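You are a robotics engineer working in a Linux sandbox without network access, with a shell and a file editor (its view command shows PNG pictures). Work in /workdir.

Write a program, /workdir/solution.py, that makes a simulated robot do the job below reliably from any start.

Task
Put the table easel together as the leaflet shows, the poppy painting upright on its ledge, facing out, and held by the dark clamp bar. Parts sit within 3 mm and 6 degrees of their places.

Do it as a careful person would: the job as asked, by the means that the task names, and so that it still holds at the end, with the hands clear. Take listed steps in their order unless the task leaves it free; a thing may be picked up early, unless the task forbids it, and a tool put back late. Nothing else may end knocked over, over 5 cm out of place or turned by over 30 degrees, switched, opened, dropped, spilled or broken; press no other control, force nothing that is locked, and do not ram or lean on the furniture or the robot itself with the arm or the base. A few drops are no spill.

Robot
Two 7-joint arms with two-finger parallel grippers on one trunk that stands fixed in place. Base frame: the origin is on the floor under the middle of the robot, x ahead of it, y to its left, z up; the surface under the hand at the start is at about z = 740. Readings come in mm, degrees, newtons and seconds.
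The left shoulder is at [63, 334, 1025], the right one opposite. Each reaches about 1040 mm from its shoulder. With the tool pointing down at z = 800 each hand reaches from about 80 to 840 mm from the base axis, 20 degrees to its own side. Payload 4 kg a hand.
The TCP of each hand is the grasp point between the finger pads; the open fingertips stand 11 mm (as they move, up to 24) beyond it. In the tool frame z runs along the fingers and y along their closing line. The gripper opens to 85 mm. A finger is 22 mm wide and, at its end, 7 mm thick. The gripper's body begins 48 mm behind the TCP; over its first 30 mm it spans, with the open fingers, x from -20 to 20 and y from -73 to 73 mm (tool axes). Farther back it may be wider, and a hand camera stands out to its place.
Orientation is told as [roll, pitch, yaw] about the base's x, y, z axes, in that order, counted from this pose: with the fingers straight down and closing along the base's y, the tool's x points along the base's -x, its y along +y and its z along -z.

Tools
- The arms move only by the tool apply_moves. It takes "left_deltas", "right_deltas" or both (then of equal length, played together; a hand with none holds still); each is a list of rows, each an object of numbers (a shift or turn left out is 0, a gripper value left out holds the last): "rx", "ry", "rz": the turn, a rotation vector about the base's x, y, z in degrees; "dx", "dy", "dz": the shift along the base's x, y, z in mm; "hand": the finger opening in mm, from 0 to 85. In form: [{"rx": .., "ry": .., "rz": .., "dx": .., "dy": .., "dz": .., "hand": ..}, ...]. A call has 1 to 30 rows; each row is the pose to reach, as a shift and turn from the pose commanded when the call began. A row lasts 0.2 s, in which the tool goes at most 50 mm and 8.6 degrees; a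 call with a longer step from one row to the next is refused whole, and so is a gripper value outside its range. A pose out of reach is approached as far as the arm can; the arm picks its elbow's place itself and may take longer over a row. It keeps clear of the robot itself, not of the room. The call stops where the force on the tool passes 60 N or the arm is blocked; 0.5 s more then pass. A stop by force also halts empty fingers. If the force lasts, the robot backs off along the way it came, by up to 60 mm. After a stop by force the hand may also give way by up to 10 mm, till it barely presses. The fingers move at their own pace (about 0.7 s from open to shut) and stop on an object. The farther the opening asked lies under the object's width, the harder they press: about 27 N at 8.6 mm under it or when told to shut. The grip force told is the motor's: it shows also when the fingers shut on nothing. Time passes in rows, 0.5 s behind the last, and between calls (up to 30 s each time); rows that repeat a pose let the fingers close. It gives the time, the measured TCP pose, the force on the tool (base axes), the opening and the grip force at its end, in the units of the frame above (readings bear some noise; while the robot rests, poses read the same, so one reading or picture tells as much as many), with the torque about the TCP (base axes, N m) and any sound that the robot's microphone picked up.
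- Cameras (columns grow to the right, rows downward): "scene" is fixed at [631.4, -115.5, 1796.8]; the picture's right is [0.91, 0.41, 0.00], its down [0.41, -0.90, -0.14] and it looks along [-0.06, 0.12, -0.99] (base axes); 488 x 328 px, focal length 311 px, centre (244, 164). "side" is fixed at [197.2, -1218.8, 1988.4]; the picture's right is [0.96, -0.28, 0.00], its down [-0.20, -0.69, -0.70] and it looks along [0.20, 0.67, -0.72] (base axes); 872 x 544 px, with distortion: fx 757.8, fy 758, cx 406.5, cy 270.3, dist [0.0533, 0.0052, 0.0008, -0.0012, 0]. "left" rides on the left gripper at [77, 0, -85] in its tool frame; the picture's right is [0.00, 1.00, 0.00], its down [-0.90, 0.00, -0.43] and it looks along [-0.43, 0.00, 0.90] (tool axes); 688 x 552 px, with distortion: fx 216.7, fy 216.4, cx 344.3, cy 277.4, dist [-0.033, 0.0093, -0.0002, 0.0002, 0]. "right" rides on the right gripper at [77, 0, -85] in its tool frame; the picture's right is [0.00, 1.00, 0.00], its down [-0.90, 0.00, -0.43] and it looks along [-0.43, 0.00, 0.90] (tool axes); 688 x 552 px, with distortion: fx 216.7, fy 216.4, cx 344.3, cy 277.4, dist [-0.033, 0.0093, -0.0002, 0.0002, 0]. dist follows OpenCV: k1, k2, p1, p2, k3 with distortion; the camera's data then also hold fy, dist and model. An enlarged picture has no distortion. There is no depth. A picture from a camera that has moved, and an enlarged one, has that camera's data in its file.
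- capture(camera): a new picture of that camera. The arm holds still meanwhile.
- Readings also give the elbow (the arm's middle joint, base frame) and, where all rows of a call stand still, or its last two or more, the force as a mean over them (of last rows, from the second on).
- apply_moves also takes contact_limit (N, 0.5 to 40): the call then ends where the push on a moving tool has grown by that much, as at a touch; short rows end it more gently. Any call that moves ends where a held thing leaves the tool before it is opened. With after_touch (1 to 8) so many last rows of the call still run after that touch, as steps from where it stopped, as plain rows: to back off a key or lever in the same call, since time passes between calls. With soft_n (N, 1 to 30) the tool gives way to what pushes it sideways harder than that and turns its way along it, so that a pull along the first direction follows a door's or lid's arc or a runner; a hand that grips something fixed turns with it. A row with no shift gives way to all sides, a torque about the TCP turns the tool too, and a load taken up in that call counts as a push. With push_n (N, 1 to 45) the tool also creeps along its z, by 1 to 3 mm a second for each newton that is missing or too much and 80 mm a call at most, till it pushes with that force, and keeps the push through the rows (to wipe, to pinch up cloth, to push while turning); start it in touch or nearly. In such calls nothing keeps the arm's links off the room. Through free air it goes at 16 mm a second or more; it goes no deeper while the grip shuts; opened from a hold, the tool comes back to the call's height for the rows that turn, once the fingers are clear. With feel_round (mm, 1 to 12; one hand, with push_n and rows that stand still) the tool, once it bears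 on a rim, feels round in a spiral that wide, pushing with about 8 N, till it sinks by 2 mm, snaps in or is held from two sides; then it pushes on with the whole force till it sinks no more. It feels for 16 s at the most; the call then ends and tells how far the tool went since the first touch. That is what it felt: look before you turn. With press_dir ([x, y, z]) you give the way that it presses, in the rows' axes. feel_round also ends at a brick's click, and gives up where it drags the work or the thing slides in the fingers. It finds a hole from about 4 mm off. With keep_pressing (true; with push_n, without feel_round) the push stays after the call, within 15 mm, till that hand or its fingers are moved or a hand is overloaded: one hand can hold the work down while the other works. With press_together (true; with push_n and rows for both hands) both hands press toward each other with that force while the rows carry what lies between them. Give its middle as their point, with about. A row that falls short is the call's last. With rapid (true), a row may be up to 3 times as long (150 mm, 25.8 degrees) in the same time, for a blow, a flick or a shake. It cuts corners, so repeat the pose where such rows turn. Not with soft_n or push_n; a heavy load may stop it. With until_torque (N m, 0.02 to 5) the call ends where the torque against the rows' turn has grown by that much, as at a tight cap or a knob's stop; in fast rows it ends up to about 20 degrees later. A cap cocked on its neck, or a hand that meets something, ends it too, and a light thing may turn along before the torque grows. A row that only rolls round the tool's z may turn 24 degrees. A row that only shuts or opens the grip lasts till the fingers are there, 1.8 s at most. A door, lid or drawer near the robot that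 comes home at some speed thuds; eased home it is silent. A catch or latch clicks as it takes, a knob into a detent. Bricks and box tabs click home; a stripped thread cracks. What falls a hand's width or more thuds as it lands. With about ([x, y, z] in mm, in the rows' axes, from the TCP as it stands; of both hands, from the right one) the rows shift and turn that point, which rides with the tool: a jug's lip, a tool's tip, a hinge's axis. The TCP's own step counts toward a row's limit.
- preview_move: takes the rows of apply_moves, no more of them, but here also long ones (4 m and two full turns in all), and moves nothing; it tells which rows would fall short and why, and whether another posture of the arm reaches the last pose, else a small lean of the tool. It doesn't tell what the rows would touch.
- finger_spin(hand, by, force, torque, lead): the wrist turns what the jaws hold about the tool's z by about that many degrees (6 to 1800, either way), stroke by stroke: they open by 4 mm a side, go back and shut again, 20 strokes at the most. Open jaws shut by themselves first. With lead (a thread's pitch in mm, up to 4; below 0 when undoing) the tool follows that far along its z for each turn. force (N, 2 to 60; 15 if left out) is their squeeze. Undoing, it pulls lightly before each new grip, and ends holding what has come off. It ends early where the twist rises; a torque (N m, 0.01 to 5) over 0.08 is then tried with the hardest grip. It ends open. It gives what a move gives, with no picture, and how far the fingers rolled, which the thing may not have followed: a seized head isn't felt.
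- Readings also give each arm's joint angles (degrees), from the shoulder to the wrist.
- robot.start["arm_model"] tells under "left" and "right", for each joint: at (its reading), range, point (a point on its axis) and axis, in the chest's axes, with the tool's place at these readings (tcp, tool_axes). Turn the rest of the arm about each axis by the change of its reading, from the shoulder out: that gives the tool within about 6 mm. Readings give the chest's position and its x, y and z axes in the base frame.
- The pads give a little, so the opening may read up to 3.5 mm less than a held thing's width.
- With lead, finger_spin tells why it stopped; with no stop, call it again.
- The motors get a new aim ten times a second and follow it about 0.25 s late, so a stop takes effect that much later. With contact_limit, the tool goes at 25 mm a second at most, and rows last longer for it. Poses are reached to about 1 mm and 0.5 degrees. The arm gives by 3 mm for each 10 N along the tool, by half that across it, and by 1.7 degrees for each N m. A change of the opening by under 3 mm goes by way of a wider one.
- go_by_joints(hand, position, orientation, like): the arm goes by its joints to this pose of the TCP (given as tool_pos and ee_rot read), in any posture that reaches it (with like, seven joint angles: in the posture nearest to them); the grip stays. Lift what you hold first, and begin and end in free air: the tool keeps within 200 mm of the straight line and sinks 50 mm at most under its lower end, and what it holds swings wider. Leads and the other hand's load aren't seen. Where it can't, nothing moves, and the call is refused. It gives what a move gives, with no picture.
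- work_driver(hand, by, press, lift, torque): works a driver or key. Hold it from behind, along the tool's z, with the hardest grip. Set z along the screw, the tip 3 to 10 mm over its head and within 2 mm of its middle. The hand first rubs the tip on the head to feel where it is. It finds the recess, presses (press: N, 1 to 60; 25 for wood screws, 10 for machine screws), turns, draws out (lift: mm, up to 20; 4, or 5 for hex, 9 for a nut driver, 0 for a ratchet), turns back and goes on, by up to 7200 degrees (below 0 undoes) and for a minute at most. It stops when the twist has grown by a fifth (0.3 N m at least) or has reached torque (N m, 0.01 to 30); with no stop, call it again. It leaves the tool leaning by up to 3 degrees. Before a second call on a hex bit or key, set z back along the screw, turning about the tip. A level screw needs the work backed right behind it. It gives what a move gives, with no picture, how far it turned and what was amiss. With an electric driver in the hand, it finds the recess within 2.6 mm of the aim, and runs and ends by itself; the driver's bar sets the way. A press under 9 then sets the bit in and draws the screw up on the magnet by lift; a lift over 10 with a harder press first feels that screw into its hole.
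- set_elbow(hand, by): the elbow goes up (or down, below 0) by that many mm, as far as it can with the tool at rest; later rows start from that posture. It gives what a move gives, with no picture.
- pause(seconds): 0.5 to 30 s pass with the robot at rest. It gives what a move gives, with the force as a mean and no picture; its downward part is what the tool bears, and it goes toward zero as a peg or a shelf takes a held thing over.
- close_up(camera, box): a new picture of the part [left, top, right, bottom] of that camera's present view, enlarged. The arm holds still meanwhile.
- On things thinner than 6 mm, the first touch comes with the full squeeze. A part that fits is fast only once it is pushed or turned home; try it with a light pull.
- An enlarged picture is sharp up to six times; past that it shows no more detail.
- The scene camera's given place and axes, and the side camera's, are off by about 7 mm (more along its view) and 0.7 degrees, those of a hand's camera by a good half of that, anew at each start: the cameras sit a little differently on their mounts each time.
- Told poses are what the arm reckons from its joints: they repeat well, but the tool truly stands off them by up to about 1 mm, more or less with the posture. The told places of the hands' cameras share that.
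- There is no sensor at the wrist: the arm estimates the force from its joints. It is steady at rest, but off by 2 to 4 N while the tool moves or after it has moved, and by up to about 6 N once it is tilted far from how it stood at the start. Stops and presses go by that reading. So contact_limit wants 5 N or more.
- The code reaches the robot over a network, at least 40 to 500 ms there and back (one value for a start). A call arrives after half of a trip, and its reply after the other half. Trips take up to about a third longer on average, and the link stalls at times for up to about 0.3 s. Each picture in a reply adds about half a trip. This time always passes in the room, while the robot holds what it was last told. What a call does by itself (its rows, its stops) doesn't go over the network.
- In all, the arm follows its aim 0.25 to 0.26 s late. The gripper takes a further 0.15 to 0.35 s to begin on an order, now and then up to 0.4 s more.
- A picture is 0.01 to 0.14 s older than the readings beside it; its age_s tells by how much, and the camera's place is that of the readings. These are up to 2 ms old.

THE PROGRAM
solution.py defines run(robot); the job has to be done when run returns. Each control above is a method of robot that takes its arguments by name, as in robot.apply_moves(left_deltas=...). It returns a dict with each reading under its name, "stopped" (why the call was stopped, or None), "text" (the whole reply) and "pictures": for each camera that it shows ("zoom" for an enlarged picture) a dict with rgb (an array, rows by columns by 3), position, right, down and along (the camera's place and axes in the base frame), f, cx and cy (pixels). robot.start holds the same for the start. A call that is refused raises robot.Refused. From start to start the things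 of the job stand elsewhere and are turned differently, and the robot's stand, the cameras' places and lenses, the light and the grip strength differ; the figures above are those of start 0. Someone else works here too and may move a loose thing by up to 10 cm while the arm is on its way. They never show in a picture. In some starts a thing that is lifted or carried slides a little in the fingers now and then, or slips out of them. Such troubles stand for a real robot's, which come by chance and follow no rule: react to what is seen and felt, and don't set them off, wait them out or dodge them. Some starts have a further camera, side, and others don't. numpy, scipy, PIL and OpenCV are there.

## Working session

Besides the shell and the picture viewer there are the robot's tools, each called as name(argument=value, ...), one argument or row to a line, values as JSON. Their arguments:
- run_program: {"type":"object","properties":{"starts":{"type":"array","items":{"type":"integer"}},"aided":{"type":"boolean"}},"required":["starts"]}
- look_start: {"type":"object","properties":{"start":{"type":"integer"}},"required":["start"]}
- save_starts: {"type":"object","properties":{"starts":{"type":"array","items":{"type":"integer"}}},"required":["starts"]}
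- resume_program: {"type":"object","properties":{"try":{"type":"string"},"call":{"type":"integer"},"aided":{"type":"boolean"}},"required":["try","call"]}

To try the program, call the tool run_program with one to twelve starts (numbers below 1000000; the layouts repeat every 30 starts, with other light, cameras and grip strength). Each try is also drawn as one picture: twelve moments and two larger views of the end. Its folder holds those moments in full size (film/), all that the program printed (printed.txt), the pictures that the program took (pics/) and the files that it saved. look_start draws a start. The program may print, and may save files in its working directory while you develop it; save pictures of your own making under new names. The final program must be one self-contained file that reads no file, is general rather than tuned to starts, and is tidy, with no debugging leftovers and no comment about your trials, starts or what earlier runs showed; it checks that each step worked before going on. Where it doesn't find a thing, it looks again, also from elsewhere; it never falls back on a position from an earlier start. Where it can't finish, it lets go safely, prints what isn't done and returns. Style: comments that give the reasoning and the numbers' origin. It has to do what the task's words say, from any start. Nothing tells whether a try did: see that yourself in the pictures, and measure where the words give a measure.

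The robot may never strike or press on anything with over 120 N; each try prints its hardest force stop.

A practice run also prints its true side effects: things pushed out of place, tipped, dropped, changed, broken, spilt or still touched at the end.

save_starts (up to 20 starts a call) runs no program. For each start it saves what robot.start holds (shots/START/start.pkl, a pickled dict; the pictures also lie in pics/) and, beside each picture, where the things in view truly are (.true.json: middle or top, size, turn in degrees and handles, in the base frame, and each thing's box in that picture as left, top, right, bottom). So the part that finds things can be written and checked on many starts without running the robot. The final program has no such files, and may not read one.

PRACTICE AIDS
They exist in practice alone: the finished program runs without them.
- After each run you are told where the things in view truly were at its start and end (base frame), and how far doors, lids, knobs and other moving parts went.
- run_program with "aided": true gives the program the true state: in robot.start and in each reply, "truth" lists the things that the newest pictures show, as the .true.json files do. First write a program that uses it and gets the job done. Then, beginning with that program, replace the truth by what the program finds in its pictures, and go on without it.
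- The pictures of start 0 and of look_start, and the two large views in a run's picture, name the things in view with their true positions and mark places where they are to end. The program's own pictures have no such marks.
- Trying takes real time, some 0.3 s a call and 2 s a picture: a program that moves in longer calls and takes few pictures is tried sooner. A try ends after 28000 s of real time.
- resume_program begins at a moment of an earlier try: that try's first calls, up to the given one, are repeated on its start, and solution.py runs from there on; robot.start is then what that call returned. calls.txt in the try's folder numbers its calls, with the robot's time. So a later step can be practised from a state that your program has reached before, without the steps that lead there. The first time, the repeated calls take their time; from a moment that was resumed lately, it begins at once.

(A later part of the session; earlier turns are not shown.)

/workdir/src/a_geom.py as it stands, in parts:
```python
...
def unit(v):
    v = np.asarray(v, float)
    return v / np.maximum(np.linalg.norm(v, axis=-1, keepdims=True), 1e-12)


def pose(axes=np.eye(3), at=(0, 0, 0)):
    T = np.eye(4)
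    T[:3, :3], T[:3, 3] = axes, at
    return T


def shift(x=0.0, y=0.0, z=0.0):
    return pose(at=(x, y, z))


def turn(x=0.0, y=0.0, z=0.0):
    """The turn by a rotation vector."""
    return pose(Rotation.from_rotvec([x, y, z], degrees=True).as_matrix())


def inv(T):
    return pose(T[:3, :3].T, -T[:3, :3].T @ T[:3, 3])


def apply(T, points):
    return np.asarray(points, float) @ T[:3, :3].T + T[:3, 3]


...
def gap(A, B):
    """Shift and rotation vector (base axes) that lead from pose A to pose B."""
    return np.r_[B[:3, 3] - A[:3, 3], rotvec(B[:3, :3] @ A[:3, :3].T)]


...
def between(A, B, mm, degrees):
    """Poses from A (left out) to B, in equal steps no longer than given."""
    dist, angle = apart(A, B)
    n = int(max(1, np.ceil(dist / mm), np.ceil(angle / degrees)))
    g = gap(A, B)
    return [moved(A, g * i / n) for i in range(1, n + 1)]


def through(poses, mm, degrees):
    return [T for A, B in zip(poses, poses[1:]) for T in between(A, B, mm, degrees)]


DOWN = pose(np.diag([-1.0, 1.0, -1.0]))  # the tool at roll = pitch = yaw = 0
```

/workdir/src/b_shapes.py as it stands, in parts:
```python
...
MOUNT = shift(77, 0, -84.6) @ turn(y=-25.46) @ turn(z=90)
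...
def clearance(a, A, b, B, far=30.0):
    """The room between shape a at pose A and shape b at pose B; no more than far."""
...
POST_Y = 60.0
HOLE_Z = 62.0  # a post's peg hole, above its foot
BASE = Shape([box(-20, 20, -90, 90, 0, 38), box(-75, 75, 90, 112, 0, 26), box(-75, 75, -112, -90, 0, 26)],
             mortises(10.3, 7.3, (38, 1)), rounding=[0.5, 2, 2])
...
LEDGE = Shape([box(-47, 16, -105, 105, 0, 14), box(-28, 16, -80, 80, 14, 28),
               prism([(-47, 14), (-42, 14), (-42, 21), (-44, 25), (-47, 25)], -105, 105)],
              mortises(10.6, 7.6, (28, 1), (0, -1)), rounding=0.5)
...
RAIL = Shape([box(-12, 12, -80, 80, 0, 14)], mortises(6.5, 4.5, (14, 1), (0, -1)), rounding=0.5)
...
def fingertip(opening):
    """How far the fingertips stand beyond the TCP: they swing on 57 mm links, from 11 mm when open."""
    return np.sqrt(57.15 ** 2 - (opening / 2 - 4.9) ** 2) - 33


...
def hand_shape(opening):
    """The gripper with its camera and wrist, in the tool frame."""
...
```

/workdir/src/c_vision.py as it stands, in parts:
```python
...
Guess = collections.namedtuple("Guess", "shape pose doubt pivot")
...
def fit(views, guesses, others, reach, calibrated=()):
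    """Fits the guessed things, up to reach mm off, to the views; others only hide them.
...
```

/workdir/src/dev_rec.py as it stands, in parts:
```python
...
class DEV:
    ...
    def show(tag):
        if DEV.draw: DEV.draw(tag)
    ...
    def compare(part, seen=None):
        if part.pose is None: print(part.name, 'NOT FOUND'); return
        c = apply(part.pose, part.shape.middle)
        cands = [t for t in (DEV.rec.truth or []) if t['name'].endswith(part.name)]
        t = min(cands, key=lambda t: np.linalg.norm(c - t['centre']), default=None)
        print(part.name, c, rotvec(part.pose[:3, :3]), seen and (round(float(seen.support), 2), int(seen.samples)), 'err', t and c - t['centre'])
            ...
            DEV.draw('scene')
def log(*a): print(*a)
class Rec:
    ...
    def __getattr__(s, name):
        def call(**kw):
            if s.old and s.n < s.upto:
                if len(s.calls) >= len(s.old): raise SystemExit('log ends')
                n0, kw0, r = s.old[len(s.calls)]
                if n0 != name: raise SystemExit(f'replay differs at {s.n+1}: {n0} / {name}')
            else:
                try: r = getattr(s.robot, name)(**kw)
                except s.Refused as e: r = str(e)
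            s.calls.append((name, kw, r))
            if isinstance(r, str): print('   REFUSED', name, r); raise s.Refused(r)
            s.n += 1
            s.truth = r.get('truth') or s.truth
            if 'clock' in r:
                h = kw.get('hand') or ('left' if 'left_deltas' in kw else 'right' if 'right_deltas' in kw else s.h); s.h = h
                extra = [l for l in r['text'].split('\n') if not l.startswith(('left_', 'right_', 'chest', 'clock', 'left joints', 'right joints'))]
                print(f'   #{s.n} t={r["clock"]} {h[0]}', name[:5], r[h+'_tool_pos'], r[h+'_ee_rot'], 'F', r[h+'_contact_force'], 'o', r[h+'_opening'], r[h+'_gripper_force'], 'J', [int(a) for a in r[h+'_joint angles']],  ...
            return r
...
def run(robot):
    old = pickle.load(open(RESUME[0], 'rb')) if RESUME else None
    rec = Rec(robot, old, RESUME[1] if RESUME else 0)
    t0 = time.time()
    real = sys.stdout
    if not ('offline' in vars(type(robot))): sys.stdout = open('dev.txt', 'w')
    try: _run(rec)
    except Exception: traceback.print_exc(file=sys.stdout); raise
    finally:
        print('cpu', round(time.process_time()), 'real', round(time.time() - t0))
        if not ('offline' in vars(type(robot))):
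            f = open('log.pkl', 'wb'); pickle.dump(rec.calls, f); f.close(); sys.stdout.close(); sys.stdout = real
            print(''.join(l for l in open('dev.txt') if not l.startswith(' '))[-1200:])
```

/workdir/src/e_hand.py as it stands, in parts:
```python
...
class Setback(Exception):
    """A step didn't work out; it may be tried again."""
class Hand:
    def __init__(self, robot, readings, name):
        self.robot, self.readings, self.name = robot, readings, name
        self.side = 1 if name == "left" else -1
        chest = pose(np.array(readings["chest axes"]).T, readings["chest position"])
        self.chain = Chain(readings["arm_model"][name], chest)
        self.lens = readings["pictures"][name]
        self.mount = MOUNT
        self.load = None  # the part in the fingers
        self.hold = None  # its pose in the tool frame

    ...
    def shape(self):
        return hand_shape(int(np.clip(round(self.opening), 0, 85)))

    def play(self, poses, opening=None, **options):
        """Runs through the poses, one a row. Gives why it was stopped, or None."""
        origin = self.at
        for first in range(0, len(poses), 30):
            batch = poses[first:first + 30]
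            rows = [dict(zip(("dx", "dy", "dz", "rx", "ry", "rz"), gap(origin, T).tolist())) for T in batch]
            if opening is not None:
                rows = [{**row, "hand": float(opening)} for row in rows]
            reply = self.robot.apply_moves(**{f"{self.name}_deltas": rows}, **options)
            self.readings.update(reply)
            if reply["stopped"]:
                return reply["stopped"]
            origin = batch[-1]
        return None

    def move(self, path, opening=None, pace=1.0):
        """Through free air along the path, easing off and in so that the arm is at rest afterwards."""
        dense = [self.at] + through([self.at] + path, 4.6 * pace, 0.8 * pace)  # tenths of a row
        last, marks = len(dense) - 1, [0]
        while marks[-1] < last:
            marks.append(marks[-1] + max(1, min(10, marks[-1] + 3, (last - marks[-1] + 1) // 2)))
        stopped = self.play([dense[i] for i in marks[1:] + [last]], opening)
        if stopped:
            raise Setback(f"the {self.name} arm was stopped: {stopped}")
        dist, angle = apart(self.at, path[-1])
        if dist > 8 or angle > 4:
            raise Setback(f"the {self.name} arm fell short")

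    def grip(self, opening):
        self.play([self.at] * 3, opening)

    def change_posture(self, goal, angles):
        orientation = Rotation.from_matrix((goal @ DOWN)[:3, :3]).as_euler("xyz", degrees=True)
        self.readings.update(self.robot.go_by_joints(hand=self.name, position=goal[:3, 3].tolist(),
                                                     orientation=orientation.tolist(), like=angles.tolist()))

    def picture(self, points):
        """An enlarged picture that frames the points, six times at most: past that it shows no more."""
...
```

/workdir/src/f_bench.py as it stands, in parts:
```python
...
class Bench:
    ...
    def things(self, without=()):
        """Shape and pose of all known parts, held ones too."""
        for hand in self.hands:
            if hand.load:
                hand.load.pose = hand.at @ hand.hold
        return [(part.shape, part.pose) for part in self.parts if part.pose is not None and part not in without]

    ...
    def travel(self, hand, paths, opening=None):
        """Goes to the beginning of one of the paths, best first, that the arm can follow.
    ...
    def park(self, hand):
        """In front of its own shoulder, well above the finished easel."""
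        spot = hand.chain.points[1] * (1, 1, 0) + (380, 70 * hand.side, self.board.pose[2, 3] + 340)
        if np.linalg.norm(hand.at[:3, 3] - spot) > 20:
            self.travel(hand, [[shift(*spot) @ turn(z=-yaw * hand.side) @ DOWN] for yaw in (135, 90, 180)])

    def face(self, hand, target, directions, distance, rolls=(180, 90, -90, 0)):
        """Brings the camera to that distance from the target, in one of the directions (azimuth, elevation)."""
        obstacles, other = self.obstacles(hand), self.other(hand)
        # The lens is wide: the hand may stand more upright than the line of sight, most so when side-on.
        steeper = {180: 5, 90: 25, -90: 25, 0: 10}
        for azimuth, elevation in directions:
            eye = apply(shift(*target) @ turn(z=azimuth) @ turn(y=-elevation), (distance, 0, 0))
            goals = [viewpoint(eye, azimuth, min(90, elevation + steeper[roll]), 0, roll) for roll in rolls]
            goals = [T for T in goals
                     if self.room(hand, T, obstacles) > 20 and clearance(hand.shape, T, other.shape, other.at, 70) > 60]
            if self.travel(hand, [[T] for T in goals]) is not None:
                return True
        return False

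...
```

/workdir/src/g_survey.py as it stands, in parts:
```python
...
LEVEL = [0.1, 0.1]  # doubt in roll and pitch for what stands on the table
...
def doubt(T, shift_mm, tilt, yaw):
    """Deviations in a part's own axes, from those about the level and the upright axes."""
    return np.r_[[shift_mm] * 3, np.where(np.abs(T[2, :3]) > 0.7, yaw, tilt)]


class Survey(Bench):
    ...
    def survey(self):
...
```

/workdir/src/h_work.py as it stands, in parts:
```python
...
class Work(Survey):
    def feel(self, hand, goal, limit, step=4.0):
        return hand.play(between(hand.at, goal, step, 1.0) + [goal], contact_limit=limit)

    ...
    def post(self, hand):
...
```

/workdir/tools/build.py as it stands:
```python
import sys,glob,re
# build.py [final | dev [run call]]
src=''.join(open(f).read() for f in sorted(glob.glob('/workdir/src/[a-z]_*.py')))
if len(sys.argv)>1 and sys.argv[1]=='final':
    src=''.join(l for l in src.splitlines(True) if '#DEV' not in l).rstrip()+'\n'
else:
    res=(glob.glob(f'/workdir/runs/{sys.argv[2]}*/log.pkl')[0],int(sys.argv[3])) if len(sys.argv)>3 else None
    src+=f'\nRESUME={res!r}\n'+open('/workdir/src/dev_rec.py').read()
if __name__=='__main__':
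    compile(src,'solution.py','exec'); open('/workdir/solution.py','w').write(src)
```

resume_program(
  try="010_start0",
  call=23,
  aided=true,
)

```text
start 0: the program crashed; ended at 156 s after 36 calls; force stops 0; side effects: none; picture: runs/011_start0/film.png
truly, at the start (base frame, mm): easel post middle [470.0, 219.0, 763.0], turned 89.0 degrees; easel peg middle [465.0, 16.0, 755.0], turned -164.0 degrees; easel post middle [470.0, -289.0, 763.0], turned 91.0 degrees; easel peg middle [465.0, -86.0, 755.0], turned -164.0 degrees; easel ledge middle [542.0, 220.0, 770.0], turned -90.0 degrees; poppy painting middle [615.0, -275.0, 808.0], turned -90.0 degrees; dark clamp bar middle [674.0, 299.0, 762.0], turned 18.0 degrees; easel top rail middle [530.0, -285.0, 763.0], turned -90.0 degrees; easel base middle [575.0, -35.0, 767.0], turned -90.0 degrees; table easel drawing board middle [570.0, -35.0, 751.0], turned -90.0 degrees; table easel leaflet middle [890.0, -113.0, 873.0], turned -78.0 degrees
truly, at the end (base frame, mm): easel post middle [575.0, 25.0, 881.0], turned 89.0 degrees; easel peg middle [465.0, 16.0, 755.0], turned -164.0 degrees; easel post middle [470.0, -289.0, 763.0], turned 95.0 degrees; easel peg middle [465.0, -86.0, 755.0], turned -164.0 degrees; easel ledge middle [542.0, 220.0, 770.0], turned -90.0 degrees; poppy painting middle [615.0, -275.0, 808.0], turned -90.0 degrees; dark clamp bar middle [674.0, 299.0, 762.0], turned 18.0 degrees; easel top rail middle [530.0, -285.0, 763.0], turned -90.0 degrees; easel base middle [575.0, -35.0, 767.0], turned -90.0 degrees; table easel drawing board middle [570.0, -35.0, 751.0], turned -90.0 degrees; table easel leaflet middle [890.0, -113.0, 873.0], turned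 -78.0 degrees
22] (0.99, 219) err [-0.12 -0.2   0.6 ]
base [575.21 -35.11 767.38] [ 0.07 -0.09  0.1 ] (0.93, 688) err [ 0.21 -0.11  0.38]
rel [-0.13 -0.14  3.14 -0.1   0.06 -0.32]
post [574.97  24.87 918.65] [-0.03 -0.04  0.24] (0.99, 219) err [-0.03 -0.13  0.65]
base [575.24 -35.   767.4 ] [ 0.09 -0.08  0.07] (0.93, 722) err [0.24 0.   0.4 ]
rel [-0.08 -0.17  3.17 -0.12  0.04  0.16]
rel [ 0.28 -0.2  -4.46 -0.02 -0.3   0.16]
rel [  0.27  -0.17 -33.63  -0.12  -0.19   0.09]
post [574.61  24.53 882.17] [ 0.32 -0.2   0.22] (0.99, 204) err [-0.39 -0.47  1.17]
base [574.99 -35.3  767.45] [ 0.09 -0.14 -0.03] (0.95, 591) err [-0.01 -0.3   0.45]
rel [  0.07   0.59 -33.38   0.23  -0.06   0.25]
post [575.12  24.36 882.06] [ 0.39 -0.08  0.22] (0.99, 204) err [ 0.12 -0.64  1.06]
base [575.02 -35.07 767.55] [ 0.11 -0.15 -0.03] (0.96, 609) err [ 0.02 -0.07  0.55]
rel [  0.29   0.34 -33.61   0.28   0.07   0.25]
post [575.52  23.94 881.96] [0.67 0.02 0.25] (0.99, 204) err [ 0.52 -0.06  0.96]
base [575.27 -34.94 767.38] [ 0.11 -0.14 -0.05] (0.96, 608) err [0.27 0.06 0.38]
rel [  0.2    0.42 -33.52   0.57   0.16   0.3 ]
Traceback (most recent call last):
<run_path>.Setback: the left arm fell short
cpu 51 real 110

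Traceback (most recent call last):
  File "solution.py", line 1031, in run
    try: _run(rec)
         ~~~~^^^^^
  File "solution.py", line 972, in run
    w.post(hand)
    ~~~~~~^^^^^^
  File "solution.py", line 960, in post
    hand.move([hand.at @ shift(z=-60)])
    ~~~~~~~~~^^^^^^^^^^^^^^^^^^^^^^^^^^
  File "solution.py", line 618, in move
    raise Setback(f"the {self.name} arm fell short")
<run_path>.Setback: the left arm fell short
```

```bash
cd /workdir && grep -v cand runs/011*/dev.txt | sed -n '/^peg/,$p' | cut -c1-420
```

```text
peg [464.89  17.12 753.3 ] [-0.28 -0.69 -1.54] (0.92, 189) err [-0.11  1.12 -1.7 ]
peg [465.23 -86.02 754.22] [ -6.76  -3.03 178.18] (0.89, 184) err [ 0.23 -0.02 -0.78]
grasp post 0 34 2.2229199655831624
   #24 t=100.6 l apply [473.3, 218.9, 826.1] [2.9, 34.8, 91.9] F [1.2, -1.0, 2.4] o 33.9 0.1 J [-24, 42, -22, 109, -30, 41, 119]  
post [470.63 220.79 762.89] [  -2.39 -125.86 -126.53] (1.0, 176) err [ 0.63  1.79 -0.11]
grasp post 0 34 2.038663641218154
   #26 t=102.6 l apply [472.8, 205.4, 805.2] [2.9, 34.7, 91.4] F [0.8, -0.7, 2.6] o 33.9 0.1 J [-23, 44, -23, 109, -30, 37, 120]  
   #27 t=105.3 l apply [470.4, 185.0, 777.1] [2.4, 34.6, 91.1] F [-0.2, -1.4, 1.7] o 33.9 0.0 J [-21, 48, -25, 111, -31, 31, 121] {'contact_limit': 8} 
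   #28 t=107.1 l apply [470.5, 185.2, 777.4] [2.3, 34.6, 91.1] F [-0.1, -1.3, 2.2] o 19.9 27.6 J [-21, 48, -25, 111, -31, 31, 121]  
   #29 t=109.5 l apply [471.1, 185.8, 816.8] [2.3, 34.6, 91.1] F [1.5, -0.4, 2.1] o 19.9 27.3 J [-20, 43, -23, 110, -32, 36, 119]  
   #30 t=116.4 l apply [541.8, 85.1, 907.1] [42.9, -24.4, -156.6] F [1.5, -0.7, 3.3] o 19.9 26.8 J [0, 40, -3, 97, -57, 58, 4]  
   #31 t=120.3 l apply [574.4, 38.9, 904.8] [-0.4, -54.8, -89.7] F [1.5, -1.1, 3.0] o 19.9 27.5 J [4, 46, 0, 91, -67, 62, -49]  
   #32 t=125.3 r apply [468.7, -95.1, 857.7] [34.7, 0.3, -70.3] F [3.1, -3.9, 0.6] o 85.0 0.1 J [52, 26, 22, 133, 7, -11, 66]  
  moved post [-0.53 -0.8   0.26  0.17  0.13 -0.29]
post [574.27  23.51 940.58] [ 0.37  0.3  -0.24] (1.0, 190) err [ 0.27 -0.49  0.58]
  moved base [ 0.07 -0.28 -0.05  0.04  0.01  0.06]
base [575.29 -34.97 767.22] [ 0.05 -0.11  0.08] (0.93, 742) err [0.29 0.03 0.22]
  jitter [-0.05 -0.16 -0.12 -0.05  0.01  0.02] [ 0.05  0.11  0.13  0.04 -0.03 -0.01] [ 0.01  0.06  0.01  0.02 -0.01  0.01]
   #36 t=129.0 l apply [575.1, 40.0, 883.0] [0.1, -55.3, -90.1] F [0.3, -0.2, 3.1] o 19.9 27.2 J [3, 48, 0, 91, -68, 61, -45]  
  moved post [ 0.28  0.1  -0.02  0.1  -0.1   0.09]
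post [574.88  24.8  918.6 ] [-0.03 -0.03 -0.22] (0.99, 219) err [-0.12 -0.2   0.6 ]
  moved base [-0.09 -0.14  0.16  0.02  0.02  0.02]
base [575.21 -35.11 767.38] [ 0.07 -0.09  0.1 ] (0.93, 688) err [ 0.21 -0.11  0.38]
  jitter [ 0.13 -0.05 -0.03 -0.06  0.    0.02] [-0.01  0.05  0.    0.06 -0.01 -0.02] [-0.13  0.01 -0.03 -0.    0.01  0.03]
rel [-0.13 -0.14  3.14 -0.1   0.06 -0.32]
   #40 t=131.7 l apply [575.1, 40.1, 883.0] [0.1, -55.2, -89.6] F [0.2, -0.1, 3.1] o 19.9 27.2 J [3, 48, 0, 92, -69, 61, -45]  
  moved post [-0.02 -0.18  0.09 -0.1  -0.01 -0.04]
post [574.97  24.87 918.65] [-0.03 -0.04  0.24] (0.99, 219) err [-0.03 -0.13  0.65]
  moved base [ 0.03  0.12  0.01  0.02  0.01 -0.03]
base [575.24 -35.   767.4 ] [ 0.09 -0.08  0.07] (0.93, 722) err [0.24 0.   0.4 ]
  jitter [ 0.09 -0.18 -0.02 -0.07  0.01  0.03] [ 0.03  0.12  0.01  0.06 -0.02 -0.01] [-0.12  0.05 -0.    0.02  0.01  0.03]
rel [-0.08 -0.17  3.17 -0.12  0.04  0.16]
   #44 t=135.6 l apply [574.9, 39.9, 875.4] [0.7, -55.1, -90.1] F [0.2, -1.4, 3.2] o 19.9 26.6 J [3, 49, 0, 92, -69, 60, -44] {'contact_limit': 6} 
rel [ 0.28 -0.2  -4.46 -0.02 -0.3   0.16]
   #45 t=140.1 l apply [575.1, 40.1, 846.2] [0.5, -55.2, -90.0] F [1.5, -2.0, 4.4] o 19.9 26.0 J [3, 52, 0, 92, -71, 59, -41] {'contact_limit': 8} stopped in row 19 (left hand): the force on the tool changed by as much as was asked; the commanded pose now lies on the row's line, as far along as the tool got stopped in row 19 (left hand): the force on the tool changed by as much as was asked; the commanded pose now li
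rel [  0.27  -0.17 -33.63  -0.12  -0.19   0.09]
  moved post [-0.36  0.45  0.31  0.35  0.07  0.06]
post [574.61  24.53 882.17] [ 0.32 -0.2   0.22] (0.99, 204) err [-0.39 -0.47  1.17]
  moved base [-0.23 -0.3   0.06  0.   -0.06 -0.1 ]
base [574.99 -35.3  767.45] [ 0.09 -0.14 -0.03] (0.95, 591) err [-0.01 -0.3   0.45]
  jitter [-0.09 -0.11 -0.   -0.03  0.01  0.01] [ 0.16  0.03 -0.    0.05  0.01 -0.03] [-0.04  0.09 -0.02 -0.01 -0.01  0.02]
rel [  0.07   0.59 -33.38   0.23  -0.06   0.25]
   #49 t=144.2 l apply [575.5, 40.0, 845.9] [0.5, -55.7, -90.1] F [-0.8, 0.3, 16.2] o 19.9 26.5 J [3, 53, -1, 92, -71, 59, -40] {'contact_limit': 20} 
  moved post [-0.13  0.89  0.06  0.57  0.12  0.1 ]
post [575.12  24.36 882.06] [ 0.39 -0.08  0.22] (0.99, 204) err [ 0.12 -0.64  1.06]
  moved base [ 0.03  0.23  0.1   0.02 -0.01  0.  ]
base [575.02 -35.07 767.55] [ 0.11 -0.15 -0.03] (0.96, 609) err [ 0.02 -0.07  0.55]
  jitter [ 0.05 -0.2  -0.06 -0.04  0.02 -0.01] [ 0.05  0.    0.01  0.05 -0.    0.02] [-0.11  0.2   0.02  0.01 -0.01  0.04]
rel [  0.29   0.34 -33.61   0.28   0.07   0.25]
   #53 t=148.1 l apply [575.8, 39.7, 845.8] [0.4, -55.4, -90.0] F [1.5, -1.3, 5.9] o 19.9 26.7 J [3, 52, 0, 92, -71, 59, -41] {'contact_limit': 28} 
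  moved post [-0.03  0.03  0.09 -0.02  0.04  0.01]
post [575.52  23.94 881.96] [0.67 0.02 0.25] (0.99, 204) err [ 0.52 -0.06  0.96]
  moved base [ 0.25  0.13 -0.17 -0.    0.01 -0.02]
base [575.27 -34.94 767.38] [ 0.11 -0.14 -0.05] (0.96, 608) err [0.27 0.06 0.38]
  jitter [ 0.   -0.21 -0.01 -0.06  0.02 -0.02] [ 0.02 -0.01  0.07  0.05 -0.02  0.03] [-0.04  0.22  0.    0.03 -0.01  0.02]
rel [  0.2    0.42 -33.52   0.57   0.16   0.3 ]
   #57 t=152.2 l apply [575.5, 40.4, 845.6] [0.7, -56.4, -90.8] F [0.7, -0.1, 17.9] o 19.9 26.8 J [2, 53, -1, 92, -71, 60, -40] {'contact_limit': 15} 
   #58 t=154.4 l apply [575.4, 40.5, 845.7] [0.6, -56.4, -90.7] F [2.4, -0.8, 3.9] o 44.9 0.0 J [2, 53, -1, 92, -71, 60, -40]  
   #59 t=156.3 l apply [575.4, 90.7, 869.7] [0.3, -55.9, -90.4] F [2.3, -1.4, 4.4] o 44.9 0.1 J [-1, 50, 0, 92, -66, 65, -41]  
Traceback (most recent call last):
  File "solution.py", line 1031, in run
    try: _run(rec)
         ~~~~^^^^^
  File "solution.py", line 972, in run
    w.post(hand)
    ~~~~~~^^^^^^
  File "solution.py", line 960, in post
    hand.move([hand.at @ shift(z=-60)])
    ~~~~~~~~~^^^^^^^^^^^^^^^^^^^^^^^^^^
  File "solution.py", line 618, in move
    raise Setback(f"the {self.name} arm fell short")
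<run_path>.Setback: the left arm fell short
cpu 51 real 110
```

View /workdir/runs/011_start0/film.png

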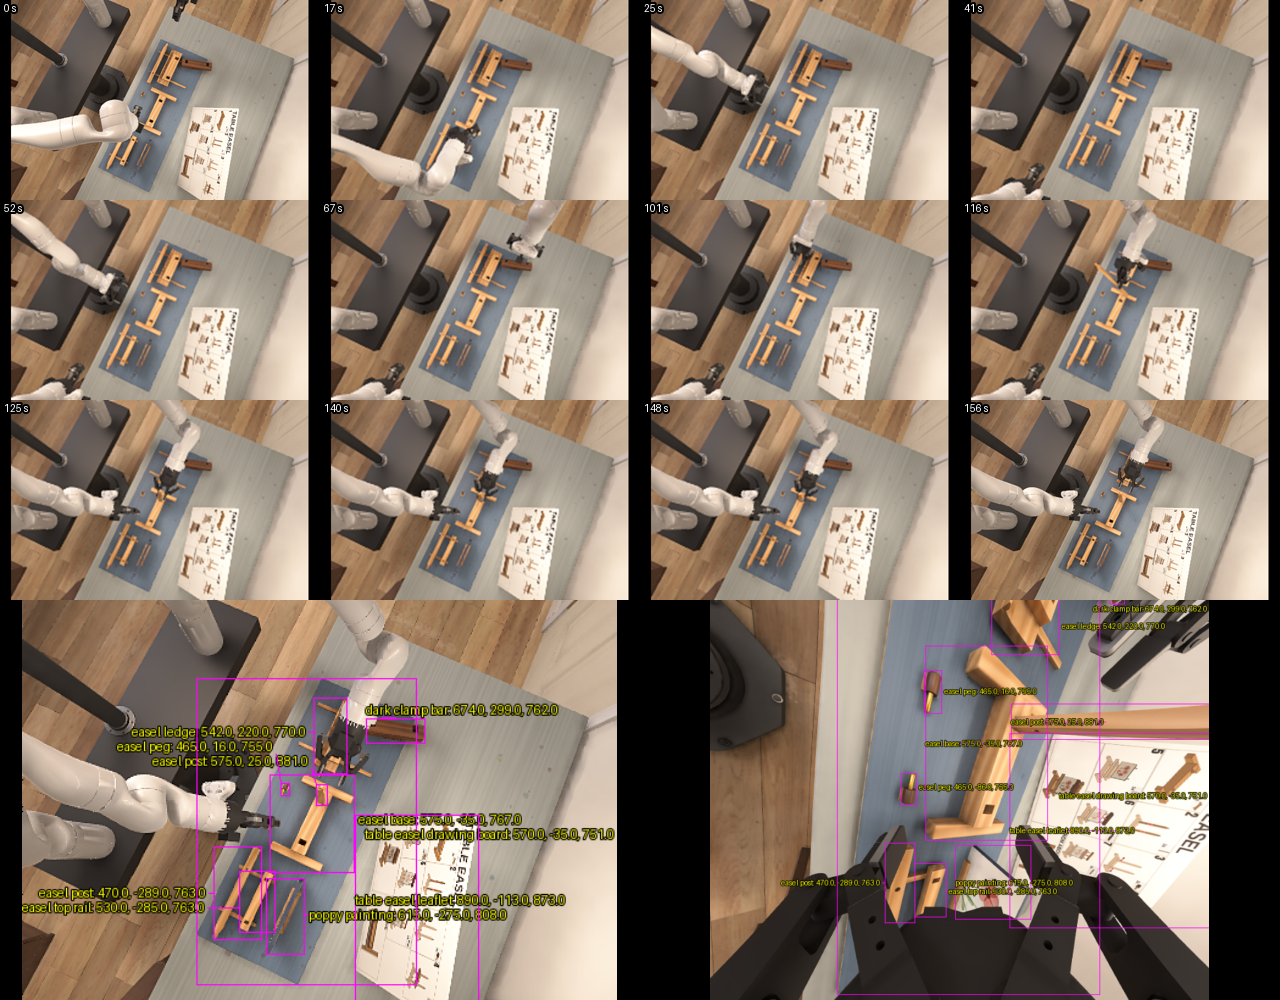

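```bash
cd /workdir && python3 - <<'E'
p='src/e_hand.py'; s=open(p).read()
s=s.replace('''        self.mount = MOUNT
''','''        self.mount = MOUNT
        self.aim = self.at  # the commanded pose, from which a call's rows count
''')
s=s.replace('''        origin = self.at
        for first''','''        for first''').replace("gap(origin, T)","gap(self.aim, T)")
s=s.replace('''            if reply["stopped"]:
                return reply["stopped"]
            origin = batch[-1]
''','''            self.aim = self.at if reply["stopped"] or "push_n" in options else batch[-1]
            if reply["stopped"]:
                return reply["stopped"]
''')
s=s.replace("dense = [self.at] + through([self.at] + path,","dense = [self.aim] + through([self.aim] + path,")
s=s.replace('''        if dist > 8 or angle > 4:
''','''        if dist > 5 or angle > 3:
            self.aim = self.at
''')
s=s.replace('''    def grip(self, opening):
        self.play([self.at] * 3, opening)
''','''    def feel(self, goal, newtons, step=5.0):
        """Goes slowly until the push has grown by so much. Gives why it was stopped, or None."""
        return self.play(between(self.aim, goal, step, 1.0) + [goal], contact_limit=newtons)

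    def press(self, direction, newtons, **options):
        self.play([self.aim] * 6, push_n=newtons, press_dir=direction.tolist(), **options)

    def grip(self, opening):
        self.play([self.aim] * 3, opening)
''')
s=s.replace('''like=angles.tolist()))
''','''like=angles.tolist()))
        self.aim = self.at
''')
open(p,'w').write(s)
p='src/dev_rec.py'; s=open(p).read()
s=s.replace("r['stopped'] or '', *extra)","*extra)")
open(p,'w').write(s)
E
cat > src/h_steps.py <<'E'
# ---------------------------------------------------------------------------
# The leaflet's steps: where each part belongs, and how it may be held on the way there
# ---------------------------------------------------------------------------

SOCKET_Z, FOOT_Z = 38.0, 4.0  # the mouth and the floor of the base's sockets
TIP_Z, SHOULDER_Z = 258.0, 240.0  # on a post
HALF_TURNS = [np.eye(4), turn(z=180), turn(x=180), turn(y=180)]


def pinch(x, y, z, side, tilt, width):
    """The tool closing along a part's x, with the middle of its fingertips' end at x, y, z.

    It leans out to one side by tilt, with the camera on that side.
    """
    return shift(x, y, z) @ turn(x=-side * tilt) @ turn(z=-90 * side) @ DOWN @ shift(z=-fingertip(width))


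class Step:
    way = np.array([0.0, 0.0, -1.0])  # in which the part goes in, in the easel's axes
    side = None  # of the hand that has to do it, if only one can
    push = 8.0  # N, to bring it home

    def __init__(self, bench, part, carriers):
        self.bench, self.part, self.carriers = bench, part, carriers
        self.title = part.name

    def alike(self):
        """The poses that the part can't be told from."""
        return [self.part.pose]

    def sights(self, side):
        """From where the other hand watches (azimuth, elevation), best first."""
        return [(180 + 10 * side, 20), (180 + 25 * side, 25), (180 + 40 * side, 30)]

    def short_of_seat(self, mm):
        return shift(*(-mm * self.bench.base.pose[:3, :3] @ self.way)) @ self.seat()


class PostStep(Step):
    width, depth, push = 20, SOCKET_Z - FOOT_Z, 15.0

    def __init__(self, bench, part, side):
        super().__init__(bench, part, [bench.base])
        self.side, self.title = side, ("right post", "left post")[side > 0]

    def seat(self):
        return self.bench.base.pose @ shift(0, self.side * POST_Y, FOOT_Z)

    def mouths(self):
        return apply(self.seat(), [(0, 0, self.depth)])

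    def alike(self):
        return [self.part.pose @ S for S in HALF_TURNS[:2]]

    def grasps(self, side):
        # Held at a slant, a lying post comes upright by half a turn of the wrist.
        return [pinch(0, -side * (12 - 11 * np.cos(np.radians(tilt))), z, side, tilt, self.width)
                for z in (82, 100, 120) for tilt in (50, 45, 55, 40, 60)]

    def sights(self, side):
        return [(180 + 20 * side, 30), (180 + 40 * side, 40), (180 + 40 * side, 55)]


class PegStep(Step):
    width, depth, push = 14, 18.0, 12.0

    def __init__(self, bench, part, post, side):
        super().__init__(bench, part, [post])
        self.side, self.title = side, ("right peg", "left peg")[side > 0]
        self.way = np.array([0.0, -side, 0.0])

    def seat(self):
        # The peg is round: turned about its axis, the hand leans forward past the post.
        return (self.carriers[0].pose @ shift(0, 7 * self.side, HOLE_Z) @ turn(y=-30)
                @ turn(z=90 - 90 * self.side))

    def mouths(self):
        return apply(self.seat(), [(0, 0, 0)])

    def alike(self):
        up = self.part.pose[2, :3]
        return [self.part.pose @ turn(y=np.degrees(np.arctan2(up[0], up[2])))]

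    def grasps(self, side):
        return [pinch(0, 11.8, -5.2 + 11 * np.sin(np.radians(tilt)), 1, tilt, self.width) for tilt in (8, 4)]

    def sights(self, side):
        return []


class BarStep(Step):
    """A bar that goes over both posts, down to a height above their feet."""

    def __init__(self, bench, part, height):
        super().__init__(bench, part, bench.posts)
        self.height, self.depth = height, TIP_Z - height
        self.width = round(np.ptp(part.shape.corners[:, 0]))

    def short_of_seat(self, mm):
        left, right = (post.pose @ shift(z=self.height + mm) for post in self.carriers)
        up = self.bench.base.pose[:3, 2]
        back = unit(np.cross(left[:3, 3] - right[:3, 3], up))
        return pose(np.c_[back, np.cross(up, back), up], (left + right)[:3, 3] / 2)

    def seat(self):
        return self.short_of_seat(0)

    def mouths(self):
        return np.array([apply(post.pose, (0, 0, TIP_Z)) for post in self.carriers])

    def alike(self):
        return [self.part.pose @ S for S in HALF_TURNS[:4 if self.part.shape is RAIL else 1]]

    def grasps(self, side):
        x = self.part.shape.middle[0]
        if self.part.shape is LEDGE:
            # Low between the posts there is no room for the camera: the hand leans in from outside.
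            return [pinch(x, way * y, 3, way, tilt, self.width)
                    for way in (side, -side) for y, tilt in ((54, 35), (66, 25), (92, 18))]
        return [pinch(x, way * y, z, way, 0, self.width)
                for y in (0, 20, -20) for z in (2.5, 6) for way in (side, -side)]


class PaintingStep(Step):
    width, depth, push = 10, 14.0, 4.0

    def seat(self):
        # In the ledge's groove, leaning back so far that it settles against the posts.
        return self.bench.ledge.pose @ shift(-35.9, 0, 14.8) @ turn(y=9)

    def mouths(self):
        return apply(self.seat(), [(0, -90, 10), (0, 90, 10)])

    def alike(self):
        return [self.part.pose @ turn(z=180 * (self.part.pose[0, 0] < 0))]

    def grasps(self, side):
        return [pinch(0, way * y, 100, way, 0, self.width) for y in (0, 15) for way in (side, -side)]

    def sights(self, side):
        return [(180 + 65 * side, 35), (180 + 45 * side, 45)]


def leaflet_steps(bench):
    sides = (1, -1)
    on_pegs = HOLE_Z + 7  # the pegs' heads are 14 mm thick
    on_painting = on_pegs + 14 + 120  # the groove's floor, and the painting
    return ([PostStep(bench, post, side) for post, side in zip(bench.posts, sides)]
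            + [PegStep(bench, peg, post, side) for peg, post, side in zip(bench.pegs, bench.posts, sides)]
            + [BarStep(bench, bench.ledge, on_pegs), PaintingStep(bench, bench.painting, [bench.ledge]),
               BarStep(bench, bench.clamp, on_painting), BarStep(bench, bench.rail, SHOULDER_Z)])


E
rm src/h_work.py; cat > src/i_work.py <<'E'
class Work(Survey):
    def holds(self, hand, step):
        """The ways to take the step's part that are clear here and at its seat, best first."""
        obstacles = self.obstacles(hand, [step.part])

        def room(T, *openings):
            return min(clearance(hand_shape(opening), T, *thing, 5) for opening in openings for thing in obstacles)

        options = []
        for rank, grasp in enumerate(step.grasps(hand.side)):
            at_seat = room(step.seat() @ grasp, step.width, step.width + 10)
            for P in step.alike():
                T = P @ grasp
                if at_seat < 0.3 or T[2, 2] > -0.55:
                    continue
                for spare in (14, 9, 5):
                    opening = step.width + spare
                    here = min(room(T, step.width, opening), room(T @ shift(z=-20), opening))
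                    if here > 0.5:
                        options.append((min(here, 2.5) + at_seat / 2 + spare / 6 - rank / 10, P, grasp, opening, here, at_seat, rank))
        options.sort(key=lambda option: -option[0])
        if options: log('grasp', step.title, len(options), *options[0][3:])  #DEV
        return [option[1:4] for option in options]

    def pick(self, hand, step):
        part = step.part
        options = self.holds(hand, step)[:8]
        for P, grasp, opening in options:
            if self.travel(hand, [[P @ grasp @ shift(z=-60), P @ grasp]], opening) is not None:
                break
        else:
            raise Setback("no grasp")
        view = self.view(hand, apply(P, part.shape.corners), 15)
        seen = fit([view], [Guess(part.shape, P, doubt(P, 0.7, 0.5, 2), part.shape.middle)], self.things([part]), 4)[0]
        DEV.show('pick')
        part.pose = seen.pose
        DEV.compare(part, seen)
        T = part.pose @ grasp
        hand.move([T @ shift(z=-35)], opening)
        hand.feel(T, 8)
        hand.grip(0)
        hand.load, hand.hold = part, inv(grasp)
        hand.move([shift(z=40) @ hand.aim], pace=0.3)

    def standing(self, part):
        """What is known of a part of the easel before another look at it."""
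        if part is self.base:
            return Guess(BASE, part.pose, [2, 2, 0.5, *LEVEL, 1], BASE.middle)
        return Guess(part.shape, part.pose, [0.7] * 6, np.zeros(3))

    def measure(self, hand, step, watchers):
        part, carriers = hand.load, step.carriers
        self.things()
        views = [self.view(each, step.mouths(), 35) for each in watchers]
        if len(watchers) > 1:
            views.append(self.view(watchers[-1], np.vstack([step.mouths(), apply(part.pose, part.shape.corners)]), 30))
        guesses = [Guess(part.shape, part.pose, [1, 4, 4, 5, 1, 1], inv(hand.hold)[:3, 3])]
        seen = fit(views, guesses + [self.standing(c) for c in carriers], self.things([part] + carriers), 4)
        DEV.show('measure')
        for p, s in zip([part] + carriers, seen):
            log('  moved', p.name, gap(p.pose, s.pose), end=' ')
            p.pose = s.pose
            DEV.compare(p, s)
        log('  rel', gap(step.seat(), part.pose))
        hand.hold = inv(hand.at) @ part.pose

    def put_in(self, step):
        part = step.part
        side = step.side or np.sign(apply(inv(self.base.pose) @ part.pose, part.shape.middle)[1])
        hand = self.hands[int(side > 0)]
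        other = self.other(hand)
        self.park(other)
        self.pick(hand, step)
        tool = lambda mm: step.short_of_seat(mm) @ inv(hand.hold)
        if self.travel(hand, [[tool(step.depth + 25), tool(0)]]) is None: raise Setback('no way')
        watchers = [hand] + [other] * self.face(other, step.mouths().mean(0) + (0, 0, 20), step.sights(side), 220)
        self.measure(hand, step, watchers)
        hand.move([tool(step.depth + 3)], pace=0.2)
        self.measure(hand, step, watchers)
        lag = inv(hand.at) @ hand.aim
        hand.move([tool(step.depth + 1.5) @ lag], pace=0.2)
        if not hand.feel(tool(max(0, step.depth - 24)) @ lag, 6, 2.0):
            hand.feel(tool(-1) @ lag, 8)
        self.things(); log('rel', gap(step.seat(), part.pose))
        way = self.base.pose[:3, :3] @ step.way
        hand.press(way, step.push)
        self.measure(hand, step, watchers)
        if abs(gap(step.seat(), part.pose)[:3] @ way) > 3: raise Setback('not in')
        if part is self.posts[0] or part is self.pegs[0] or part is self.rail:
            hand.feel(shift(*(-4 * way)) @ hand.aim, 6, 1.0)
            self.measure(hand, step, watchers)
            hand.press(way, step.push)
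        hand.grip(step.width + 10)
        hand.load = None
        hand.move([hand.aim @ shift(z=-60)], pace=0.4)
        views = [self.view(each, apply(step.seat(), part.shape.corners), 30) for each in watchers]
        guesses = [Guess(part.shape, step.seat(), [2] * 6, np.zeros(3))] + [self.standing(c) for c in step.carriers]
        seen = fit(views, guesses, self.things([part] + step.carriers), 4)
        DEV.show('verify')
        for p, s in zip([part] + step.carriers, seen):
            p.pose = s.pose
            DEV.compare(p, s)
        log('DONE', step.title, DEV.rec.n, gap(step.seat(), part.pose))


def run(robot):
    w = Work(robot)
    w.survey()
    w.posts.sort(key=lambda p: -p.pose[1, 3]); w.pegs.sort(key=lambda p: -p.pose[1, 3])
    for step in leaflet_steps(w):
        w.put_in(step)
E
python3 - <<'E'
p='/workdir/src/dev_rec.py'; s=open(p).read()
s=s.replace("def log(*a): print(*a)","def log(*a, **k): print(*a, **k)")
s=s.replace("except Exception: traceback.print_exc(file=sys.stdout); raise","except Exception: traceback.print_exc(file=sys.stdout)")
open(p,'w').write(s)
p='/workdir/src/f_bench.py'; s=open(p).read()
s=s.replace("steeper = {180: 5, 90: 25, -90: 25, 0: 10}","steeper = {180: 10, 90: 38, -90: 38, 0: 10}")
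open(p,'w').write(s)
E
python3 tools/build.py dev
```

```text
(no output)
```

run_program(
  starts=[0],
  aided=true,
)

```text
start 0: the program ran to its end; ended at 147 s after 53 calls; force stops 0; side effects: none; picture: runs/012_start0/film.png
truly, at the start (base frame, mm): easel post middle [470.0, 219.0, 763.0], turned 89.0 degrees; easel peg middle [465.0, 16.0, 755.0], turned -164.0 degrees; easel post middle [470.0, -289.0, 763.0], turned 91.0 degrees; easel peg middle [465.0, -86.0, 755.0], turned -164.0 degrees; easel ledge middle [542.0, 220.0, 770.0], turned -90.0 degrees; poppy painting middle [615.0, -275.0, 808.0], turned -90.0 degrees; dark clamp bar middle [674.0, 299.0, 762.0], turned 18.0 degrees; easel top rail middle [530.0, -285.0, 763.0], turned -90.0 degrees; easel base middle [575.0, -35.0, 767.0], turned -90.0 degrees; table easel drawing board middle [570.0, -35.0, 751.0], turned -90.0 degrees; table easel leaflet middle [890.0, -113.0, 873.0], turned -78.0 degrees
truly, at the end (base frame, mm): easel post middle [575.0, 25.0, 881.0], turned 90.0 degrees; easel peg middle [465.0, 16.0, 755.0], turned -164.0 degrees; easel post middle [470.0, -289.0, 763.0], turned 95.0 degrees; easel peg middle [465.0, -86.0, 755.0], turned -164.0 degrees; easel ledge middle [542.0, 220.0, 770.0], turned -90.0 degrees; poppy painting middle [615.0, -275.0, 808.0], turned -90.0 degrees; dark clamp bar middle [674.0, 299.0, 762.0], turned 18.0 degrees; easel top rail middle [530.0, -285.0, 763.0], turned -90.0 degrees; easel base middle [575.0, -35.0, 767.0], turned -90.0 degrees; table easel drawing board middle [570.0, -35.0, 751.0], turned -90.0 degrees; table easel leaflet middle [890.0, -113.0, 873.0], turned -78.0 degrees
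0.9578212350330456
calib left [ 6.37  2.23  0.84 -0.3   0.07  0.21] [575.41 -34.83 748.1 ] 0.9801262949352906
calib left [ 6.16  2.02  0.58 -0.3   0.09  0.21] [575.1  -34.67 748.29] 0.9690036314258199
board [570.83 -34.55 748.57]
ledge [543.68 220.78 770.63] [0.14 0.24 0.06] (0.97, 901) err [1.68 0.78 0.63]
post [ 469.86 -288.71  763.43] [90.11  1.46 -1.32] (0.97, 484) err [-0.14  0.29  0.43]
post [470.79 219.74 762.95] [  -2.51 -126.06 -126.25] (0.96, 483) err [ 0.79  0.74 -0.05]
painting [ 615.21 -275.12  809.19] [ 0.12 -0.03  0.02] (0.93, 396) err [ 0.21 -0.12  1.19]
clamp bar [675.24 299.96 762.23] [ -7.68   9.13 107.46] (0.99, 578) err [1.24 0.96 0.23]
top rail [ 530.19 -284.87  763.56] [   0.66    0.36 -179.92] (0.99, 426) err [0.19 0.13 0.56]
peg [464.57  17.13 753.57] [-0.62  2.68 -1.17] (0.94, 188) err [-0.43  1.13 -1.43]
peg [464.91 -86.04 754.08] [ -3.98  -2.13 178.56] (0.89, 182) err [-0.09 -0.04 -0.92]
grasp left post 24 34 2.1066657355365237 5 4
post [470.73 220.77 762.79] [  -2.42 -125.9  -126.39] (1.0, 182) err [ 0.73  1.77 -0.21]
rel [-0.06 -0.08  0.27  0.08  0.19  0.11]
Traceback (most recent call last):
<run_path>.Setback: the left arm fell short
cpu 49 real 133
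```

```bash
cd /workdir && grep -v cand runs/012*/dev.txt | sed -n '/^grasp/,$p' | cut -c1-520
```

```text
grasp left post 24 34 2.1066657355365237 5 4
   #24 t=98.0 l apply [473.4, 214.8, 829.6] [2.4, 29.8, 91.2] F [0.8, -0.1, 1.3] o 33.9 0.1 J [-16, 38, -15, 109, -31, 41, 118] 
post [470.73 220.77 762.79] [  -2.42 -125.9  -126.39] (1.0, 182) err [ 0.73  1.77 -0.21]
   #26 t=99.9 l apply [472.8, 202.6, 807.0] [2.4, 29.8, 91.2] F [0.7, -1.7, 2.0] o 33.9 0.1 J [-14, 41, -15, 110, -33, 37, 119] 
   #27 t=102.5 l apply [471.7, 185.3, 776.9] [2.4, 29.7, 91.2] F [0.9, -0.9, 2.0] o 33.9 0.1 J [-13, 45, -17, 111, -34, 32, 121] {'contact_limit': 8}
   #28 t=104.4 l apply [471.8, 185.4, 777.2] [2.4, 29.8, 91.1] F [0.9, -1.3, 2.0] o 19.9 26.9 J [-13, 45, -17, 111, -34, 32, 121] 
   #29 t=106.8 l apply [472.0, 186.0, 816.5] [2.4, 29.8, 91.2] F [0.6, -1.6, 1.3] o 19.9 26.6 J [-12, 39, -16, 110, -33, 37, 117] 
   #30 t=113.8 l apply [540.0, 89.7, 906.9] [45.7, -21.5, -161.1] F [0.1, -0.5, 3.0] o 19.9 26.9 J [0, 40, 0, 97, -60, 61, 12] 
   #31 t=117.9 l apply [574.7, 39.5, 904.4] [0.2, -60.1, -90.1] F [1.1, -1.8, 3.6] o 19.9 26.7 J [3, 48, 2, 92, -73, 67, -43] 
   #32 t=122.3 r apply [399.8, 43.1, 837.6] [-21.7, -0.1, 110.2] F [2.1, -2.7, 0.6] o 85.0 0.1 J [81, 36, 38, 113, -31, 20, -94] 
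  moved post [-0.36  0.23  0.49 -0.21  0.02 -0.89] post [574.42  25.96 940.25] [-0.31 -0.13 -0.83] (1.0, 120) err [-0.58  0.96  1.25]
  moved base [ 0.38  0.17  0.18 -0.08  0.01  0.08] base [575.45 -34.47 767.48] [-0.08 -0.09  0.11] (0.93, 482) err [0.45 0.53 0.48]
  rel [-0.66 -0.26 58.86 -0.23 -0.04 -0.94]
   #36 t=125.9 l apply [575.5, 39.1, 882.7] [0.1, -60.0, -89.1] F [1.7, -2.3, 4.4] o 19.9 26.7 J [4, 50, 3, 93, -75, 66, -40] 
  moved post [ 0.07 -0.31  0.05  0.02  0.08  0.06] post [575.65  25.25 918.27] [-0.2   0.05  0.15] (0.99, 170) err [-0.35  0.25  1.27]
  moved base [-0.32 -0.13  0.32  0.1   0.   -0.05] base [575.14 -34.63 767.8 ] [ 0.02 -0.09  0.06] (0.95, 588) err [0.14 0.37 0.8 ]
  rel [ 0.43 -0.57 36.45 -0.22  0.14  0.09]
   #40 t=128.6 l apply [575.2, 39.9, 881.6] [0.2, -60.0, -89.1] F [1.5, -1.4, 3.7] o 19.9 26.8 J [4, 50, 3, 93, -75, 66, -39] 
   #41 t=132.1 l apply [575.1, 38.9, 856.3] [0.1, -59.6, -89.0] F [1.1, -0.7, 3.6] o 19.9 26.9 J [4, 53, 2, 93, -76, 64, -37] {'contact_limit': 6}
   #42 t=133.7 l apply [575.1, 39.1, 846.6] [0.0, -59.7, -89.0] F [0.6, -0.4, 7.1] o 19.9 26.7 J [4, 54, 2, 93, -76, 64, -36] {'contact_limit': 8}
rel [-0.06 -0.08  0.27  0.08  0.19  0.11]
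   #43 t=135.7 l apply [575.3, 39.2, 846.4] [0.1, -59.9, -89.2] F [-0.8, 0.6, 14.8] o 19.9 26.8 J [3, 54, 2, 93, -76, 64, -36] {'push_n': 15.0}
  moved post [-0.37  0.13  0.18 -0.01  0.27  0.2 ] post [575.66  25.43 882.13] [-0.1   0.33  0.25] (0.99, 159) err [0.66 0.43 1.13]
  moved base [-0.13 -0.38  0.03  0.02  0.02  0.02] base [575.02 -35.02 767.84] [ 0.04 -0.07  0.08] (0.93, 517) err [ 0.02 -0.02  0.84]
  rel [-0.02  0.2   0.25 -0.15  0.39  0.17]
   #47 t=139.0 l apply [575.4, 39.1, 846.5] [0.2, -59.8, -89.2] F [0.9, -1.2, 7.8] o 19.9 25.9 J [3, 54, 2, 93, -76, 64, -36] {'contact_limit': 6}
  moved post [ 0.14  0.12 -0.16  0.04 -0.19 -0.05] post [575.46  25.3  882.05] [0.03 0.09 0.29] (1.0, 158) err [0.46 1.3  1.05]
  moved base [ 0.12  0.07  0.04  0.02  0.02 -0.01] base [575.15 -34.96 767.88] [ 0.06 -0.04  0.07] (0.94, 518) err [0.15 0.04 0.88]
  rel [ 0.18  0.32  0.11 -0.03  0.13  0.23]
   #51 t=142.3 l apply [575.4, 39.1, 846.4] [0.2, -60.0, -89.3] F [-0.8, -0.1, 13.7] o 19.9 26.8 J [3, 54, 2, 93, -76, 64, -36] {'push_n': 15.0}
   #52 t=144.9 l apply [575.4, 39.2, 846.5] [0.2, -60.0, -89.3] F [2.0, -1.4, 3.6] o 30.0 0.0 J [3, 54, 2, 93, -76, 64, -36] 
   #53 t=147.3 l apply [574.4, 92.1, 869.8] [0.2, -60.0, -89.3] F [1.1, -1.7, 3.9] o 30.0 0.2 J [-1, 52, 4, 93, -72, 69, -37] 
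Traceback (most recent call last):
  File "solution.py", line 1204, in run
    try: _run(rec)
         ~~~~^^^^^
  File "solution.py", line 1145, in run
    w.put_in(step)
    ~~~~~~~~^^^^^^
  File "solution.py", line 1129, in put_in
    hand.move([hand.aim @ shift(z=-60)], pace=0.4)
    ~~~~~~~~~^^^^^^^^^^^^^^^^^^^^^^^^^^^^^^^^^^^^^
  File "solution.py", line 619, in move
    raise Setback(f"the {self.name} arm fell short")
<run_path>.Setback: the left arm fell short
cpu 49 real 133
```

```bash
cd /workdir && python3 - <<'E'
p='src/e_hand.py'; s=open(p).read()
s=s.replace('''    def press(self, direction, newtons, **options):
        self.play([self.aim] * 6, push_n=newtons, press_dir=direction.tolist(), **options)
''','''    def press(self, direction, newtons):
        """Pushes with up to that force, then eases off. Against a stop the arm yields 0.6 mm a newton."""
        if not self.feel(shift(*(0.7 * newtons * direction)) @ self.aim, max(5, newtons), 2.0):
            self.play([shift(*(gap(self.aim, self.at)[:3] @ direction * direction)) @ self.aim])
''').replace(' or "push_n" in options','')
open(p,'w').write(s)
p='src/i_work.py'; s=open(p).read()
s=s.replace('''            hand.feel(shift(*(-4 * way)) @ hand.aim, 6, 1.0)
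            self.measure(hand, step, watchers)
''','''            back = hand.aim
            hand.feel(shift(*(-7 * way)) @ hand.aim, 6, 1.0)
            self.measure(hand, step, watchers)
            hand.feel(back, 8, 1.0)
''')
open(p,'w').write(s)
E
python3 tools/build.py dev 012 42
```

```text
(no output)
```

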